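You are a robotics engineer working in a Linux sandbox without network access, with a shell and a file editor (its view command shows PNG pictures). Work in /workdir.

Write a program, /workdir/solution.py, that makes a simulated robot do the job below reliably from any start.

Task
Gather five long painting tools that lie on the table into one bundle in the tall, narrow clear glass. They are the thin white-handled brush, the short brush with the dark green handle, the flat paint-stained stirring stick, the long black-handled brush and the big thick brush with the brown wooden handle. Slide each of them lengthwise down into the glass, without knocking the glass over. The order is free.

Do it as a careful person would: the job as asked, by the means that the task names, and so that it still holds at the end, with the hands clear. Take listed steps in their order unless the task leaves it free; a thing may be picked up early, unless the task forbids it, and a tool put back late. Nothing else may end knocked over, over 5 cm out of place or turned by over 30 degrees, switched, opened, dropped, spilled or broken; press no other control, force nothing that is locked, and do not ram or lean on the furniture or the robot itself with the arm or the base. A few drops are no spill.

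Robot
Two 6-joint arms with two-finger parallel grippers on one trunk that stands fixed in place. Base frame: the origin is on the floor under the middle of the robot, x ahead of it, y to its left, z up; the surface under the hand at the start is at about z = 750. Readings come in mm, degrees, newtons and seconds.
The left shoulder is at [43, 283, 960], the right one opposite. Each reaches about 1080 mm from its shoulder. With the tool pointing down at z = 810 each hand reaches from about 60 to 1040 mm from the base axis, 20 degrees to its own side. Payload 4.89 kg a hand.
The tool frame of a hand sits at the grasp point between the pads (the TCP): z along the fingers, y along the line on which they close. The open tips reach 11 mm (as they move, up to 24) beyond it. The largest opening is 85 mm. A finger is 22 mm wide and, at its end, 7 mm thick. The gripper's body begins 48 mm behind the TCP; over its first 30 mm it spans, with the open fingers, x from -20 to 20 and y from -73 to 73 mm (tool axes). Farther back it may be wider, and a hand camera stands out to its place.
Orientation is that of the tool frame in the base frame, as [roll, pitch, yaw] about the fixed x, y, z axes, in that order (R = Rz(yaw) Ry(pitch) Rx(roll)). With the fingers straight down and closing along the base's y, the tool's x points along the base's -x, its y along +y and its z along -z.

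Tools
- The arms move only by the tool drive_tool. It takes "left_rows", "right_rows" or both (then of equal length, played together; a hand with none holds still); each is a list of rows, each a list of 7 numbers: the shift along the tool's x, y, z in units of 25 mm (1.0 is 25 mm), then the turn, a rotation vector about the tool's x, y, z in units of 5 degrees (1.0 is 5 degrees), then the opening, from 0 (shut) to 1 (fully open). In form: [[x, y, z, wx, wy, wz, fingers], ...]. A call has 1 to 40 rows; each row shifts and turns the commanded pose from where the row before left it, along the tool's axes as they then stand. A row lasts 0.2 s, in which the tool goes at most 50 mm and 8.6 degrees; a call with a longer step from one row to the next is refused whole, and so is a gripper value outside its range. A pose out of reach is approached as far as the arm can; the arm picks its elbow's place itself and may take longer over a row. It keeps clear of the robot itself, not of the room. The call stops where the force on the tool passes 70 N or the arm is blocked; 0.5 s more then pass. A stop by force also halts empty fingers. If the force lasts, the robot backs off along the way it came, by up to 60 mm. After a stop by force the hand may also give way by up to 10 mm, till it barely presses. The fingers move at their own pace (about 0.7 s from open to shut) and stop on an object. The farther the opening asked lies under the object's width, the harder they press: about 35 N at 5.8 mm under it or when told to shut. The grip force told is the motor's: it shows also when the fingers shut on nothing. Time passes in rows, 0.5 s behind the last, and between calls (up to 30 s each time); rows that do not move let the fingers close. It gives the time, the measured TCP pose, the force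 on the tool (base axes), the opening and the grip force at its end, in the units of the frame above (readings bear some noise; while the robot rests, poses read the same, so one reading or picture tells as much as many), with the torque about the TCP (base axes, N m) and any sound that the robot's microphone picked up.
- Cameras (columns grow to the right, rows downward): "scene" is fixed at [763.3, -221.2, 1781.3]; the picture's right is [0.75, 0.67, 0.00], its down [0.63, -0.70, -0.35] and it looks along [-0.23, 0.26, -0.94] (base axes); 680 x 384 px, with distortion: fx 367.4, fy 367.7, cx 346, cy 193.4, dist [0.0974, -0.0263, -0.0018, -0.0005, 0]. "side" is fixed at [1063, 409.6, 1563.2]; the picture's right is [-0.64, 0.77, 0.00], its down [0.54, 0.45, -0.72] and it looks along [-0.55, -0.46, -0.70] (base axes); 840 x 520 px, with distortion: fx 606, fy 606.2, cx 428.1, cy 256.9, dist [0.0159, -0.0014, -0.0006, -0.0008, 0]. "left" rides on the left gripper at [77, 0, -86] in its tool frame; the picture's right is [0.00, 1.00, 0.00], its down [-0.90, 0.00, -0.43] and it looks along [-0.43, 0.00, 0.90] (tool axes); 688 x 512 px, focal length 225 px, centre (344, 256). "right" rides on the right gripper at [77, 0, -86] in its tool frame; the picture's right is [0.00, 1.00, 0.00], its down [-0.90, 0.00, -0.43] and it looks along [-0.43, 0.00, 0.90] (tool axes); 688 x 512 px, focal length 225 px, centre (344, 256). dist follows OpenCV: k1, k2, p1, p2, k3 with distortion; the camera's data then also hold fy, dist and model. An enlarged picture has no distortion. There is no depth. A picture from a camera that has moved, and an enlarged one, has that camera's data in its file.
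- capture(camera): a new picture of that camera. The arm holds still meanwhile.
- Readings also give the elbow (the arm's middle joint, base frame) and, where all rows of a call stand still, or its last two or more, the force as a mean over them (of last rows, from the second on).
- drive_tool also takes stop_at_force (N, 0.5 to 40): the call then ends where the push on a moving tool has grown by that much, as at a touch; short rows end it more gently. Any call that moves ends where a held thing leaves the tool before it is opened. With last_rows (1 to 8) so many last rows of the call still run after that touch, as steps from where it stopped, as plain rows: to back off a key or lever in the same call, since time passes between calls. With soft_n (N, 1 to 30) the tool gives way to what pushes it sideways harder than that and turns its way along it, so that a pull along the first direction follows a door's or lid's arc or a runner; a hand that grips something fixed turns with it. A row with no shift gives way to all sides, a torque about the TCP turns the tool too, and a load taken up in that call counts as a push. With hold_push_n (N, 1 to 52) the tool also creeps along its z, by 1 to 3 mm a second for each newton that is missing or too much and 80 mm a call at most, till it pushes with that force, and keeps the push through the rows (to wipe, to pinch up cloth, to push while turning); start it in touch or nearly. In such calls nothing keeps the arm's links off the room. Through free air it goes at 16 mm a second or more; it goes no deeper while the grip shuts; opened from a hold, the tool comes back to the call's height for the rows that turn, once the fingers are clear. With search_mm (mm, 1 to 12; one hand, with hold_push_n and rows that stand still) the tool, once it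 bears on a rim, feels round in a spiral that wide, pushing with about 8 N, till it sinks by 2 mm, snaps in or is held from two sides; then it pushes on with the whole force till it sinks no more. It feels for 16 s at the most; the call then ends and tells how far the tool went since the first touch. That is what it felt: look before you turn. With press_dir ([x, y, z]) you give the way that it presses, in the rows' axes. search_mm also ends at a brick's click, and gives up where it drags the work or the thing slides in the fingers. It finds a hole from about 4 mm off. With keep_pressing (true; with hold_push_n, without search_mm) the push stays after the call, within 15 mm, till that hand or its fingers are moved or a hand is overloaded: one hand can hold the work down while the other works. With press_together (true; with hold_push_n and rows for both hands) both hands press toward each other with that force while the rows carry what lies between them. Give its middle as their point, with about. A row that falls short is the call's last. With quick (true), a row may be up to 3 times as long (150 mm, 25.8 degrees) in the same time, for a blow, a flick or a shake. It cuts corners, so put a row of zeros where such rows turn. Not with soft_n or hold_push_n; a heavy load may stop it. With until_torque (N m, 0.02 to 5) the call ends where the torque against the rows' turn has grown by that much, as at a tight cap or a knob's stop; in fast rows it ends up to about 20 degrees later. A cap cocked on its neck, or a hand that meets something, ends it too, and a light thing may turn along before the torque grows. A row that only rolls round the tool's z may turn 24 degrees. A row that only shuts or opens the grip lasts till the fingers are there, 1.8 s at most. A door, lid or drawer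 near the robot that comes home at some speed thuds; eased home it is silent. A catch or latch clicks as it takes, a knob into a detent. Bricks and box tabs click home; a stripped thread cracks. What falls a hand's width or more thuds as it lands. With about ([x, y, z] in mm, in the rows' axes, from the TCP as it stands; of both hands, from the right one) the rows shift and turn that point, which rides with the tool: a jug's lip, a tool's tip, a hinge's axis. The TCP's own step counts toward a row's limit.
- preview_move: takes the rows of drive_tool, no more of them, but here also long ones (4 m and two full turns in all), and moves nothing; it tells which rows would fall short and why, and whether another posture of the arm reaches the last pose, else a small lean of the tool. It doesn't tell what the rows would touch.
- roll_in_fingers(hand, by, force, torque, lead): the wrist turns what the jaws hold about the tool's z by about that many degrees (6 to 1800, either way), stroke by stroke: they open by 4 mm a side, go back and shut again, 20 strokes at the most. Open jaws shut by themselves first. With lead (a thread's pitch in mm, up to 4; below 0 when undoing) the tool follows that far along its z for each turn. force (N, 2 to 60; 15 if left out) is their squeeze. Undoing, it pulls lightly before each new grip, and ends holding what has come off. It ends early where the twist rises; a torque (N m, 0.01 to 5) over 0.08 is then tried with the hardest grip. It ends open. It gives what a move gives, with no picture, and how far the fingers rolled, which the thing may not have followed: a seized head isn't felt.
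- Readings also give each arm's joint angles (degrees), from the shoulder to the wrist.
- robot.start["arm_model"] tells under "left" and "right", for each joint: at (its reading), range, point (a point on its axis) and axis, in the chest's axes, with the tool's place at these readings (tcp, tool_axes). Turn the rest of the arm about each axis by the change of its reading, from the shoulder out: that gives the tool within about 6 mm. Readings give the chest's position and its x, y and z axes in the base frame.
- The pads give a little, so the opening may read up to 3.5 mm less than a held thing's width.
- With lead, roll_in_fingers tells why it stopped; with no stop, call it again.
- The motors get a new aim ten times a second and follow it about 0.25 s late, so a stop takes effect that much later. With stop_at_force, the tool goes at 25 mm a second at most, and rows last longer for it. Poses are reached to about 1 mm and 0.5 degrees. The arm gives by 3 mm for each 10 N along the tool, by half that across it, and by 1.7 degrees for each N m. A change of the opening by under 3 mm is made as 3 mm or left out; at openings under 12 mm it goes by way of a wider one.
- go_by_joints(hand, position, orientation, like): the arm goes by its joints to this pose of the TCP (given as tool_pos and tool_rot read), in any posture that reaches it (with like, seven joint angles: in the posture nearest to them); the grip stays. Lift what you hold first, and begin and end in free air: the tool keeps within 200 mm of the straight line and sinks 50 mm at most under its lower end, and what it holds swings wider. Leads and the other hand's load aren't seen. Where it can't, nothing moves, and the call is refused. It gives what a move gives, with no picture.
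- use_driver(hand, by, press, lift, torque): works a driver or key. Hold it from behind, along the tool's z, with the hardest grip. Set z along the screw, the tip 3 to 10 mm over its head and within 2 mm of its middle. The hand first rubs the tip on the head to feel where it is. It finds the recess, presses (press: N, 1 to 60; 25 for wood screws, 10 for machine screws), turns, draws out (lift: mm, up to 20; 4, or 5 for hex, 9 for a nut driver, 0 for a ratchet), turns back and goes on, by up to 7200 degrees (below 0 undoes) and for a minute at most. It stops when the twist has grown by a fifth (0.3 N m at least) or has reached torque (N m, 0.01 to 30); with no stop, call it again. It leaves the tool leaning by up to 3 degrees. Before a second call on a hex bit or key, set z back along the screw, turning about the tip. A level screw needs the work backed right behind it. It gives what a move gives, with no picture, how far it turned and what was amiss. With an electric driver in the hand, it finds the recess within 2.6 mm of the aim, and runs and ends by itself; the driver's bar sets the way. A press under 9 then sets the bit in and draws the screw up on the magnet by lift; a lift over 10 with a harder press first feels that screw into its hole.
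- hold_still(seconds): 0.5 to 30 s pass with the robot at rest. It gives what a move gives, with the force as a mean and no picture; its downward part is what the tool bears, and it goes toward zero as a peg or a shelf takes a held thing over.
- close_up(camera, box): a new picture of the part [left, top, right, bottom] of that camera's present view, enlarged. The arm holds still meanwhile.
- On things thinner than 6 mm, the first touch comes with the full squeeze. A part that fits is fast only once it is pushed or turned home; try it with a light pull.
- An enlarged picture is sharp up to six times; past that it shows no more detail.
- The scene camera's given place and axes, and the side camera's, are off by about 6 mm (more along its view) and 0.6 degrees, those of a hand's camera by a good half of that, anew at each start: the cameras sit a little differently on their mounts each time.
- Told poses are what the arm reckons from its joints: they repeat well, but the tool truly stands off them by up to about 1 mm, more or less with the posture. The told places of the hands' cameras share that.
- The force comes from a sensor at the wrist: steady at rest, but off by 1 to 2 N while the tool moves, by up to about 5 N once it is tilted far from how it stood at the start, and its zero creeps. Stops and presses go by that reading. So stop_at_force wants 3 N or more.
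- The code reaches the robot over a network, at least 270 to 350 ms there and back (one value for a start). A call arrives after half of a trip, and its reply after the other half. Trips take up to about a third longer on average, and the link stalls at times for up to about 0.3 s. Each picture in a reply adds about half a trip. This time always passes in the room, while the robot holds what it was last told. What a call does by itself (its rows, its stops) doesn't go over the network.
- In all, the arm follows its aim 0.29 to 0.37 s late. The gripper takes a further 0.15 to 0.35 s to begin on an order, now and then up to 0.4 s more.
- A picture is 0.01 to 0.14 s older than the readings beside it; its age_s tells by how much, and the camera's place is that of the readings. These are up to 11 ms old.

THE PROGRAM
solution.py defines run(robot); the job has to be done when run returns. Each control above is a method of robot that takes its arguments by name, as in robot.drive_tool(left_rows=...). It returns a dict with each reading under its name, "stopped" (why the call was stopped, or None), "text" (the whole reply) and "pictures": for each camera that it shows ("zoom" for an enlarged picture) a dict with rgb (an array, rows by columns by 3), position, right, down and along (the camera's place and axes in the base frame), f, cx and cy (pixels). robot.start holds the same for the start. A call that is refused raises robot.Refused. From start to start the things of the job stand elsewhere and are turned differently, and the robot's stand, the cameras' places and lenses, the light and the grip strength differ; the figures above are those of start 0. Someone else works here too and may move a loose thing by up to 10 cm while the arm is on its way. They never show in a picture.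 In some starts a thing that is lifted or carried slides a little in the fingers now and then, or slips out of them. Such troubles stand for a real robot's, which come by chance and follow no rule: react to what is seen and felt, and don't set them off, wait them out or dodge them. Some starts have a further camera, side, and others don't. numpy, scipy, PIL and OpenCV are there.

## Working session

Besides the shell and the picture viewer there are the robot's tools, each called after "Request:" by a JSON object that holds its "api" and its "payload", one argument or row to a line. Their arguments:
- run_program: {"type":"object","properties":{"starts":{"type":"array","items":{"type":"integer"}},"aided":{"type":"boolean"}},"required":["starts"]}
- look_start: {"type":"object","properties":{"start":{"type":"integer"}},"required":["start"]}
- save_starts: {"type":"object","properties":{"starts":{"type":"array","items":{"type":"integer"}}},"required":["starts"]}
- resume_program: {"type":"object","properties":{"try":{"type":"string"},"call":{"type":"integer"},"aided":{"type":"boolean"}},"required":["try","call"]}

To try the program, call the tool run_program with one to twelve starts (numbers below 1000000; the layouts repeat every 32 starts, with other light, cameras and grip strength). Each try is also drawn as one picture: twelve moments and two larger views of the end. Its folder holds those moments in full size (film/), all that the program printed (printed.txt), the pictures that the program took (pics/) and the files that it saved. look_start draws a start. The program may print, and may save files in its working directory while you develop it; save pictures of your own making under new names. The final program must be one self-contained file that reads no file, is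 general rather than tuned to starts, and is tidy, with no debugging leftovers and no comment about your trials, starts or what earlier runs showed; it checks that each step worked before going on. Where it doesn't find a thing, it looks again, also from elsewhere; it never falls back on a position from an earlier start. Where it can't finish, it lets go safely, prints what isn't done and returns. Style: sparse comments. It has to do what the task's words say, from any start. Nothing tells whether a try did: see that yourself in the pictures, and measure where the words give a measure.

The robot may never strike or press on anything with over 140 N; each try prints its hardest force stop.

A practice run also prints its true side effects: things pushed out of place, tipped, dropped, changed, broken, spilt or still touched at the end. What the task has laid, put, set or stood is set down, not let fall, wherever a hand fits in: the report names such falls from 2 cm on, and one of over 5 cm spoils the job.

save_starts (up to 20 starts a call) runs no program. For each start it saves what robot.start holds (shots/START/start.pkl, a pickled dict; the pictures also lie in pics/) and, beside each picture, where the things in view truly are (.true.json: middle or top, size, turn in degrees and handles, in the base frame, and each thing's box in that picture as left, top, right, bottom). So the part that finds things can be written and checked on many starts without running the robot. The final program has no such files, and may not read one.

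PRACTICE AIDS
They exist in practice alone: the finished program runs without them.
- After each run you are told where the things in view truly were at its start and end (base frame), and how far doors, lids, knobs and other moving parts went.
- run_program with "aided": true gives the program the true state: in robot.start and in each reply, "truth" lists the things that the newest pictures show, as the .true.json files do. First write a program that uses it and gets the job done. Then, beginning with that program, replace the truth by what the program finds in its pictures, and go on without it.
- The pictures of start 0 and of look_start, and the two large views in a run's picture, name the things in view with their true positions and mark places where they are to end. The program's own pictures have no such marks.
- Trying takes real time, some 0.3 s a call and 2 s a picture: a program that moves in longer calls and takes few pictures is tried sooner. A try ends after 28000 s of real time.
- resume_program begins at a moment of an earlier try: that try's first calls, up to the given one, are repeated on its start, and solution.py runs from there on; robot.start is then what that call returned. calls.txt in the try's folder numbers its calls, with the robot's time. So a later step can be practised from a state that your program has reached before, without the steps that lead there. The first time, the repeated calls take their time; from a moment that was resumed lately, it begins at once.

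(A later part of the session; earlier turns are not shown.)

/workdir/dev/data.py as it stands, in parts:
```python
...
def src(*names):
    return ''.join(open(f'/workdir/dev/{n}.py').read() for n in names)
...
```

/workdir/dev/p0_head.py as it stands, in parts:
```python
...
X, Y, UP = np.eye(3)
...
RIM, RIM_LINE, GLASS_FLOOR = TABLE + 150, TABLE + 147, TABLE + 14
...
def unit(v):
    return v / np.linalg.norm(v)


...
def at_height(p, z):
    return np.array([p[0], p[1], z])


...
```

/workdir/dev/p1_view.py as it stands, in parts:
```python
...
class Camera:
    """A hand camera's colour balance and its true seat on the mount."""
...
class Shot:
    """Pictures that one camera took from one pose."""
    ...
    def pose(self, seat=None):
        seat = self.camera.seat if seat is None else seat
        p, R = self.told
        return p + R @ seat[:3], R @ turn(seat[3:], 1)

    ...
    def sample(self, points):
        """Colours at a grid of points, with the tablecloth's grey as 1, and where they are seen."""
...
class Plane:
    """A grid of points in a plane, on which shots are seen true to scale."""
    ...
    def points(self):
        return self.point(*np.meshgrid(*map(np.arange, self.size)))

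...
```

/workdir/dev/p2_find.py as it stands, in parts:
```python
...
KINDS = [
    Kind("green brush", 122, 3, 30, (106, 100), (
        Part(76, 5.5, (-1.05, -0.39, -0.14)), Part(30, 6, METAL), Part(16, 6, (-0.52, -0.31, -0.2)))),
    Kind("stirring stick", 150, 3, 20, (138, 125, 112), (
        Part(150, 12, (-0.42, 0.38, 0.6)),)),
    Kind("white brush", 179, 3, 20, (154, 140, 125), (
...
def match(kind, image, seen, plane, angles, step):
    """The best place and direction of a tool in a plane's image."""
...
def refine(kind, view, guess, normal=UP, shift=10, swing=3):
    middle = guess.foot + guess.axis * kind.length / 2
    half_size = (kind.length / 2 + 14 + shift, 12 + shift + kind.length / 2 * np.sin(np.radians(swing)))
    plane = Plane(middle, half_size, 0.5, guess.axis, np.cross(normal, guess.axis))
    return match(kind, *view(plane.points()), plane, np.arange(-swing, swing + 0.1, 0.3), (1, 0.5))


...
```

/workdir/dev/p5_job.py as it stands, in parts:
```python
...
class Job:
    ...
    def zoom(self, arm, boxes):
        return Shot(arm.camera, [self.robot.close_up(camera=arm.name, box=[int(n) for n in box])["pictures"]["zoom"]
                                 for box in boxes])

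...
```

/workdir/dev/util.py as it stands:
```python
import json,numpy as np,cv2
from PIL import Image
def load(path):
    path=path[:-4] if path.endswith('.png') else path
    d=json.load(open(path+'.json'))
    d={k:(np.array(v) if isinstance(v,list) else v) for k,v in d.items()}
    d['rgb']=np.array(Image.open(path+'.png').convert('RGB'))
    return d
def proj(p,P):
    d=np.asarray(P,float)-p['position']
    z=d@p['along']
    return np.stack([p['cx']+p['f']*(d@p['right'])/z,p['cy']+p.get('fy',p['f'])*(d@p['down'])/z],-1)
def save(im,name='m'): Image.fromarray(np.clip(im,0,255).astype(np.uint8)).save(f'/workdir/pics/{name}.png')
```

```bash
cd /workdir && cat dev/t_plan.py dev/data.py dev/t.py dev/t_find.py mont.py; ls shots | head -50; ls runs/007_start0 runs/007_start0/pics
```

```text
from data import *
import pickle
exec(src('p0_head','p1_view','p2_find','p3_arm','p4_plan'))
KN=dict(zip([k.name for k in KINDS],['green brush','stirring stick','white brush','art brush','big wooden brush']))
def scene(n):
    st=pickle.load(open(f'/workdir/shots/{n}/start.pkl','rb')); T=truth(n)
    arms=[Arm(h,st) for h in('left','right')]; S=Scene(arms)
    o=np.array(T['green brush']['centre'][:2])-[720,-203]
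    B=np.array([(930,275),(960,140),(990,5),(1020,-130)])+o
    S.bottles=lambda P:np.maximum(cdist(P[:,:2],B).min(1)-42,0)
    S.glass=at_height(T['tall glass']['centre'],RIM)
    for k in KINDS:
        t=T[KN[k.name]]; b=heading(t['yaw']); S.lying[k]=Sighting(1,np.array(t['centre'])-b*k.length/2,b)
    S.work_area=[p for k,v in S.lying.items() for p in axis_points(k,v,2)]
    return S
if __name__=='__main__':
  for n in map(int,sys.argv[1:]):
    S=scene(n); out=[]; t0=time.time()
    for k in KINDS:
        pl=S.plan(k)
        if pl.spot:
            pick=pl.pick; out.append('MOVE %s%d/%d c%.1f -> %s %d'%(pick.arm.name[0],pick.reach,pick.tilt,pl.cost,np.int32(pl.spot.foot+pl.spot.axis*k.length/2)[:2],bearing(pl.spot.axis))); S.lying[k]=pl.spot; pl=S.plan(k)
        _,end,pick,_=pl
        if pick is None: out.append('NONE'); continue
        pose=grasp_pose(k,pick,end); g=grip_of(k,end,pose); c,ins=S.best_insertion(pick.arm,g)
        fall=ins.seated.p[2]+ins.seated.R[2]@g.foot-GLASS_FLOOR
        busy=[pick.arm.joints(p) for p in ins[1:]]
        v=S.viewpoints(S.other(pick.arm),ins[1:],ins.way)
        out.append('%s%d/%d%s c%.1f w%d f%d v%d'%(pick.arm.name[0],pick.reach,pick.tilt,'F'*(pick.flip<0)+'R'*(pick.roll!=0),pl.cost,ins.way,fall,len(v)))
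        S.gathered.append(k); del S.lying[k]; S.lean=ins.way
    print(n,*out,round(time.time()-t0),sep=' | ',flush=True)
import glob,json,os,time,sys
import numpy as np,cv2
from util import load,save
np.set_printoptions(precision=2,suppress=True,linewidth=160)
def truth(n):
    th={}
    for f in glob.glob(f'/workdir/shots/{n%32}/pics/*.true.json'):
        for t in json.load(open(f))['things']: th[t['name']]=t
    return th
def src(*names):
    return ''.join(open(f'/workdir/dev/{n}.py').read() for n in names)
SURV=[0,2,3,6,11,13,15,18,20,22,23,27]
NAMES={'white':'white brush','green':'green brush','stick':'stirring stick','black':'art brush','wood':'big wooden brush'}
def survey(n,G):
    import pickle
    res=pickle.load(open('/workdir/dev/cal.pkl','rb'))
    d=f'/workdir/runs/007_start{n}/pics/'
    z=[load(f) for f in sorted(glob.glob(d+'*zoom.png'))]
    L,R=G['Camera'](),G['Camera'](); L.seat,_,R.seat,_=res[n]; Shot=G['Shot']
    shots=[Shot(L,[load(d+'000_left')]),Shot(L,z[:1]),Shot(L,z[1:5]),Shot(R,[load(d+'000_right')]),Shot(R,z[5:6]),Shot(R,z[6:10])]
    G['balance'](L,shots[2]);G['balance'](R,shots[5])
    return shots
from t_plan import *
S=scene(0); L,R=S.arms
for k,s in((KINDS[0],106),(KINDS[1],146)):
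 for tilt in (10,20,30):
  e=S.lying[KINDS[0]]; g=grip_of(k,e,grasp_pose(k,Pick(R,s,tilt,0,1),e)); u=heading(20)
  for off in(16,21):
    out=[]
    for lean in (5,10,15,20,25):
      for op in (14,opening_for(k)):
        for z in np.arange(770,850,1):
            p=standing_pose(g,at_height(S.glass-off*u,z),u,lean)
            if S.clearance(R,R.joints(p),op,at_mouth=True)>3.5: break
        out.append(int(z-764))
    print(k.name,tilt,off,out)
import cProfile,pstats
cProfile.run('p=S.plan(KINDS[2]); q=R.joints(shifted(grasp_pose(KINDS[2],p.pick,p.seen),100*UP)); S.route(R,q)','/tmp/prof')
pstats.Stats('/tmp/prof').sort_stats('cumtime').print_stats(18)
from data import *
exec(src('p0_head','p1_view','p2_find'))
cv2.setNumThreads(1)
KN=dict(zip([k.name for k in KINDS],['green brush','stirring stick','white brush','art brush','big wooden brush']))
for n in (map(int,sys.argv[1:]) if sys.argv[1:] else SURV):
    sh=survey(n,globals()); T=truth(n); t0=time.time(); out=[]
    for k in KINDS:
        t=T[KN[k.name]]; b=heading(t['yaw'])
        pl=Plane.table(TABLE+k.height,1)
        im,seen=mosaic([sh[5],sh[2]],pl)
        r=match(k,im,seen,pl,np.arange(0,360,2.5),(5,1.4))
        f=max((refine(k,[s],r) for s in (sh[5],sh[2])),key=lambda f:f.score)
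        e=f.foot+f.axis*k.length/2-t['centre']
        d=pl.points()-t['centre']; m=(abs(d@b)<k.length/2+5)&(abs(d@np.cross(UP,b))<12)
        im2=cv2.inpaint(np.uint8(np.clip(im*128,0,255)),np.uint8(m),3,cv2.INPAINT_TELEA)/128
        r2=match(k,im2,seen,pl,np.arange(0,360,2.5),(5,1.4))
        f2=match(k,*(lambda p:(p.redraw(np.float32(im2),pl),p.redraw(np.float32(seen),pl)>.99,p))(Plane(r2.foot+r2.axis*k.length/2,(k.length/2+26,30),.5,r2.axis,np.cross(UP,r2.axis))),np.arange(-3,3.1,.3),(1,.5))
        out.append('%s %.2f/%.2f [%.2f/%.2f @%d,%d]'%(k.name[:3],r.score,f.score,r2.score,f2.score,*(r2.foot+r2.axis*k.length/2)[:2]))
    print(n,*out,round(time.time()-t0),flush=True)
import sys
from PIL import Image, ImageDraw
def mont(files,cols=2,out='/workdir/pics/m.png',scale=1.0,label=True):
    ims=[Image.open(f).convert('RGB') for f in files]
    ims=[i.resize((int(i.width*scale),int(i.height*scale)),Image.LANCZOS) for i in ims]
    w=max(i.width for i in ims);h=max(i.height for i in ims)
    W=Image.new('RGB',(w*cols,h*((len(ims)+cols-1)//cols)))
    for k,i in enumerate(ims):
        if label: ImageDraw.Draw(i).text((3,3),files[k].split('/')[-1],fill=(255,255,0))
        W.paste(i,((k%cols)*w,(k//cols)*h))
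    W.save(out)
if __name__=='__main__':
    mont(sys.argv[3:],int(sys.argv[1]),scale=float(sys.argv[2]))
0
1
10
11
12
13
14
15
16
17
18
19
2
20
21
22
23
24
25
26
27
28
29
3
30
31
4
5
6
7
8
9
runs/007_start0:
calls.txt
film
film.png
pics
printed.txt
solution.py

runs/007_start0/pics:
000_left.json
000_left.png
000_right.json
000_right.png
000_scene.json
000_scene.png
000_side.json
000_side.png
003_zoom.json
003_zoom.png
007_zoom.json
007_zoom.png
008_zoom.json
008_zoom.png
009_zoom.json
009_zoom.png
010_zoom.json
010_zoom.png
014_zoom.json
014_zoom.png
018_zoom.json
018_zoom.png
019_zoom.json
019_zoom.png
020_zoom.json
020_zoom.png
021_zoom.json
021_zoom.png
```

```bash
cd /workdir && tail -62 solution.py; ls runs/008_start0/pics | tr '\n' ' ' | cut -c1-3000 | tr ' ' '\n' | grep png | tail -42 | tr '\n' ' '; sed -n '/^303 /,$p' runs/008_start0/log.txt | cut -c1-200; cat dev/util.py
```

```text
    def recover(self, plan):
        """Frees the hands: lays back what one still holds, and lifts them off the table."""
        for arm in self.arms:
            if arm.grip:
                self.rise(arm)
                self.lay_down(plan.pick, plan.seen)
            elif arm.opening == 0:
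                self.drive(arm, [], opening=18, rest=4)
            self.rise(arm)

    def gather(self, kind):
        tried, plan = [], None
        for _ in range(ATTEMPTS):
            try:
                if not self.seek(kind):
                    return
                plan = self.scene.plan(kind, tried)
                if plan.pick is None:
                    return
                self.take(kind, plan)
                if plan.spot:
                    self.lay_down(plan.pick, plan.spot)
                    continue
                self.insert(plan.pick.arm)
                return
            except Trouble as trouble:
                print(f"Trying again: {trouble}.")
                self.recover(plan)
                if kind in self.scene.gathered:
                    return
                tried += [plan.pick] if plan else []


def run(robot):
    job = Job(robot)
    job.first_survey()
    for kind in KINDS:
        job.gather(kind)
    for arm in job.arms:
        job.travel(arm, PARKED)
    missing = [kind.name for kind in KINDS if kind not in job.scene.gathered]
    print(f"Not in the glass: {', '.join(missing)}." if missing else "All five tools stand in the glass.")


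def run(robot):
    np.set_printoptions(precision=1,suppress=True)
    job=Job(robot); arm=job.arms[1]; job.scene.bottles=lambda p:np.full(len(p),500.)
    T={t['name']:t for t in robot.start['truth']}
    first=True
    for ki,s,th,press in [(2,154,20,0),(2,154,20,2.5),(2,154,10,0),(2,154,10,2.5),(2,140,20,0),(2,140,20,2.5),(2,140,30,2.5),(0,106,20,2.5),(0,106,20,0),(0,106,10,2.5),(0,100,20,2.5),(0,106,30,2.5),(0,100,30,2.5),(0,106,10,0)]:
        k=KINDS[ki]; t=T[k.name]; b=heading(t['yaw']); seen=Sighting(1,np.array(t['centre'])-b*k.length/2,b)
        pose=grasp_pose(k,Pick(arm,s,th,0,1),seen)
        if first: job.travel(arm,arm.joints(shifted(pose,100*UP)),opening_for(k)); first=False
        job.drive(arm,[shifted(pose,15*UP),shifted(pose,3*UP)],opening=opening_for(k),rest=0)
        job.drive(arm,[shifted(pose,-press*UP-.3*UP)],step=1.5,rest=0); z0=arm.pose.p[2]-pose.p[2]
        r=robot.drive_tool(right_rows=[[0,0,0,0,0,0,0]]*4); arm.opening=0; arm.read(r); w0=arm.width; z1=arm.pose.p[2]-pose.p[2]; F=r['right_ft_force'][2]
        job.drive(arm,[shifted(pose,15*UP)],step=8,rest=0); w1=arm.width
        job.drive(arm,[shifted(pose,15*UP+30*b),shifted(pose,15*UP)],step=30,rest=0); w2=arm.width
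        job.drive(arm,[pose],step=8,rest=0); job.drive(arm,[],opening=opening_for(k),rest=3)
        job.drive(arm,[shifted(pose,15*UP)],rest=0)
        T.update({t['name']:t for t in robot.close_up(camera='scene',box=[150,150,450,320])['truth']})
        print(k.name[:5],s,th,press,'z %.1f %.1f F %.1f w'%(z0,z1,F),w0,w1,w2,T[k.name]['centre'],T[k.name]['tilt'])
147_zoom.png 148_zoom.png 149_zoom.png 150_zoom.png 155_zoom.png 157_zoom.png 158_zoom.png 164_zoom.png 165_zoom.png 166_zoom.png 167_zoom.png 169_zoom.png 170_zoom.png 171_zoom.png 172_zoom.png 176_zoom.png 178_zoom.png 179_zoom.png 184_zoom.png 186_zoom.png 196_zoom.png 199_zoom.png 201_zoom.png 206_zoom.png 210_zoom.png 212_zoom.png 221_zoom.png 223_zoom.png 235_zoom.png 236_zoom.png 237_zoom.png 238_zoom.png 240_zoom.png 241_zoom.png 242_zoom.png 243_zoom.png 247_zoom.png 249_zoom.png 258_zoom.png 261_zoom.png 263_zoom.png 268_zoom.png 303  959.4     drive r 6 [696.1, 90.6, 972.1] w 28.8 F [-2.2, -1.0, 1.0]  ["right joints allow a turn about the tool's z of: [150.0, -190.0]"]
303  959.4       TRUE white brush [705.0, 88.0, 851.0] yaw -4.0 tilt 84 [764.0, 938.0]
303  959.4       TRUE tall glass [693.0, 91.0, 825.0] yaw 68.0 tilt 0 [750.0, 900.0]
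303  959.4       TRUE stirring stick [706.0, 96.0, 838.0] yaw 6.0 tilt 79 [764.0, 912.0]
303  959.4       TRUE art brush [704.0, 104.0, 873.0] yaw 26.0 tilt 76 [763.0, 983.0]
303  959.4       TRUE big wooden brush [704.0, 90.0, 885.0] yaw 6.0 tilt 76 [763.0, 1006.0]
304  961.5     drive r 5 [645.8, 84.4, 1003.9] w 29.1 F [-1.4, -1.1, 0.3]  ["right joints allow a turn about the tool's z of: [150.0, -190.0]"]
305  963.1     drive r 3 [645.4, 84.7, 1071.2] w 28.8 F [-2.4, -1.8, 0.1]  ["right joints allow a turn about the tool's z of: [150.0, -190.0]"]
306  963.1     close_up {'camera': 'left', 'box': [256, 26, 511, 215]}
306  963.1 find_rim [692.1  89.9 900. ]
307  968.4     drive l 18 [489.7, 472.6, 1205.6] w 17.9 F [-0.5, 0.5, 2.0]  ["left joints allow a turn about the tool's z of: [170.0, -170.0]"]
308  976.3     drive r 32 [490.6, -472.7, 1204.3] w 28.8 F [-0.5, 0.0, -2.0]  ["right joints allow a turn about the tool's z of: [170.0, -170.0]"]
308  976.3 cpu 288
import json,numpy as np,cv2
from PIL import Image
def load(path):
    path=path[:-4] if path.endswith('.png') else path
    d=json.load(open(path+'.json'))
    d={k:(np.array(v) if isinstance(v,list) else v) for k,v in d.items()}
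    d['rgb']=np.array(Image.open(path+'.png').convert('RGB'))
    return d
def proj(p,P):
    d=np.asarray(P,float)-p['position']
    z=d@p['along']
    return np.stack([p['cx']+p['f']*(d@p['right'])/z,p['cy']+p.get('fy',p['f'])*(d@p['down'])/z],-1)
def save(im,name='m'): Image.fromarray(np.clip(im,0,255).astype(np.uint8)).save(f'/workdir/pics/{name}.png')
```

```bash
cd /workdir/runs/008_start0/pics && ls *zoom.png | wc -l; grep -c close_up ../log.txt; python - <<'E'
import glob,re
z=sorted(glob.glob('*zoom.png'))
L=[l.split()[0] for l in open('../log.txt') if 'close_up' in l]
print([(a,b[:3]) for a,b in zip(L,z) if int(a)>160])
E
python /workdir/mont.py 2 0.9 172_zoom.png 210_zoom.png 268_zoom.png 263_zoom.png
```

```text
129
129
[('165', '196'), ('168', '199'), ('170', '201'), ('175', '206'), ('178', '210'), ('180', '212'), ('188', '221'), ('190', '223'), ('201', '235'), ('202', '236'), ('203', '237'), ('204', '238'), ('206', '240'), ('207', '241'), ('208', '242'), ('209', '243'), ('212', '247'), ('214', '249'), ('223', '258'), ('225', '261'), ('227', '263'), ('232', '268'), ('234', '270'), ('236', '272'), ('245', '282'), ('247', '284'), ('249', '286'), ('254', '292'), ('258', '296'), ('260', '298'), ('273', '312'), ('274', '313'), ('275', '314'), ('276', '315'), ('278', '317'), ('279', '318'), ('280', '319'), ('281', '320'), ('285', '325'), ('287', '327'), ('297', '338'), ('299', '340'), ('301', '342'), ('306', '347')]
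```

View /workdir/pics/m.png

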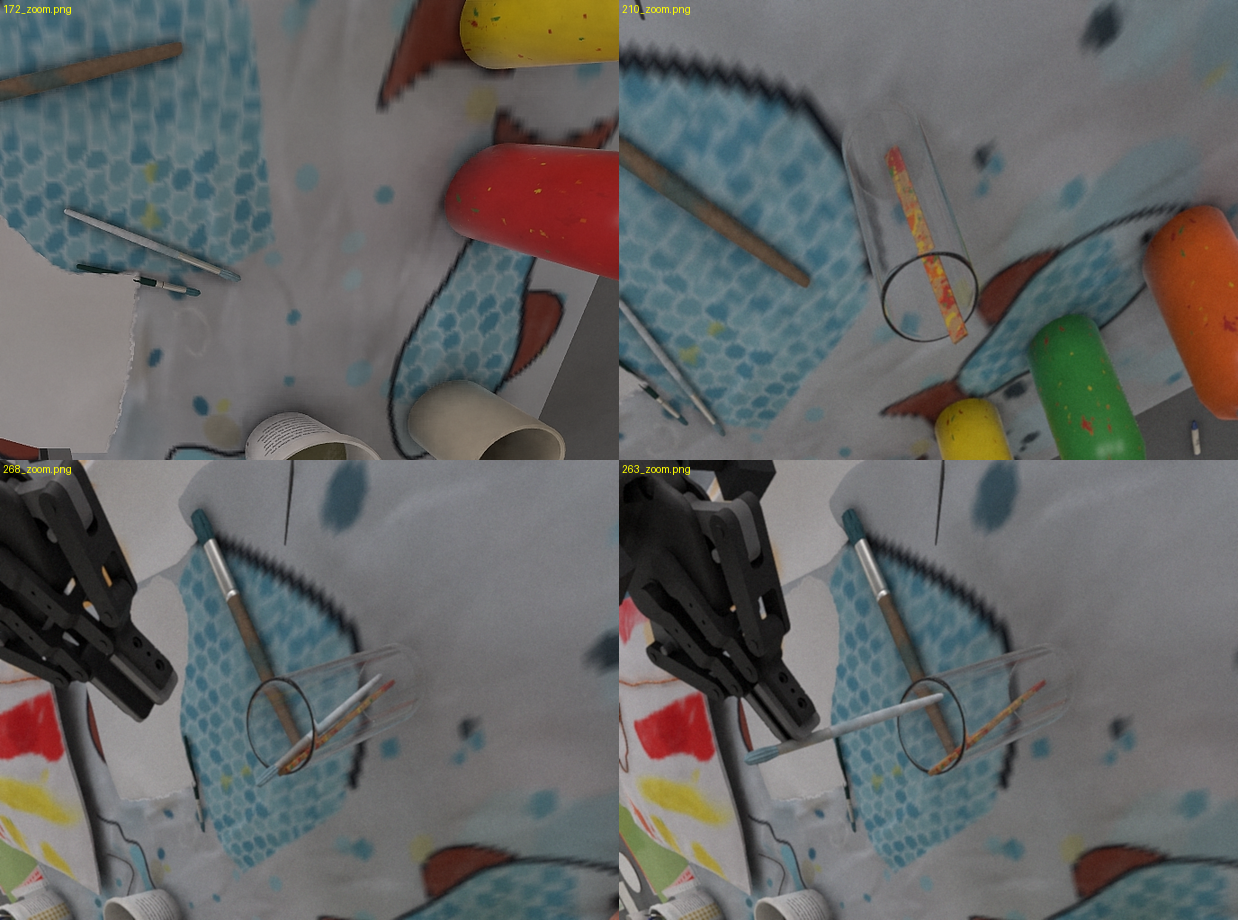

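```bash
cd /workdir/dev && cat > t_in.py <<'E'
from data import *
exec(src('p0_head','p1_view','p2_find'))
L=Camera(); L.seat=np.array([3.53,-0.12,-2.97,0.23,-0.36,0.6]); L.gain=np.array([0.0082,0.00813,0.00787])
R=Camera(); R.seat=np.array([1.91,1.58,-5.23,0.02,0.15,-0.03]); R.gain=np.array([0.00862,0.0087,0.00847])
def standing(kind,shot,glass):
    normal=unit(at_height(shot.pose()[0]-glass,0))
    plane=Plane(at_height(glass,GLASS_FLOOR+kind.length/2),(kind.length/2+35,20+0.15*kind.length),0.8,UP,np.cross(normal,UP))
    rough=match(kind,*shot.sample(plane.points()),plane,np.arange(-21,22,1.5),(3,1))
    return refine(kind,shot.sample,rough,normal,shift=4,swing=1.5)
for n,c in (('184',R),('196',R),('206',R),('210',L),('268',L),('292',L),('296',R),('325',L),('347',L)):
    sh=Shot(c,[load(f'/workdir/runs/008_start0/pics/{n}_zoom')]); t=time.time()
    out=[]
    for k in KINDS:
        s=standing(k,sh,np.array([693,91,900.])); out.append('%s %.2f f%s'%(k.name[:5],s.score,np.int32(s.foot-[693,91,764])))
    print(n,*out,round(time.time()-t,1))
E
python t_in.py; cd ../runs/008_start0/pics; python /workdir/mont.py 2 0.9 292_zoom.png 296_zoom.png 342_zoom.png 347_zoom.png
```

```text
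184 green 0.17 f[ 57 -57  57] stirr 0.17 f[ 50 -50  18] white 0.30 f[ 22 -21 -20] black 0.19 f[ 47 -47 -21] big w 0.22 f[-34  34  32] 0.7
196 green 0.18 f[ 57 -57  57] stirr 0.17 f[ 50 -50  18] white 0.32 f[ 22 -21 -21] black 0.19 f[ 47 -47 -20] big w 0.20 f[-39  38  31] 0.7
206 green 0.17 f[20 -5 26] stirr 0.51 f[ 2  0 10] white 0.26 f[ 29  -7 -25] black 0.18 f[-106   27    5] big w 0.18 f[153 -39  24] 0.7
210 green 0.17 f[-22 -75  -4] stirr 0.45 f[ 0  3 -6] white 0.37 f[ -7 -25  -7] black 0.18 f[ 32 112   1] big w 0.18 f[-20 -71   6] 0.7
268 green 0.16 f[-30   0 -11] stirr 0.47 f[ 0  0 -1] white 0.53 f[-13   0  -2] black 0.19 f[39  0 18] big w 0.32 f[ -1   0 -17] 0.7
292 green 0.16 f[-30   0 -11] stirr 0.46 f[-1  0 -1] white 0.61 f[-12   0  -3] black 0.63 f[-18   0  -3] big w 0.33 f[  0   0 -13] 0.7
296 green 0.20 f[-10   6 -10] stirr 0.37 f[ 2 -1 12] white 0.36 f[ 25 -15 -20] black 0.56 f[-6  4  9] big w 0.27 f[-13   7 -29] 0.7
325 green 0.17 f[-18 -67  -9] stirr 0.39 f[ 2  9 23] white 0.53 f[  0  -2 -19] black 0.51 f[ -2  -7 -28] big w 0.34 f[2 7 7] 0.7
347 green 0.16 f[-30   0 -11] stirr 0.27 f[ -3   0 -19] white 0.32 f[-30   0   0] black 0.26 f[-18   0 -26] big w 0.39 f[ 1  0 -6] 0.6
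```

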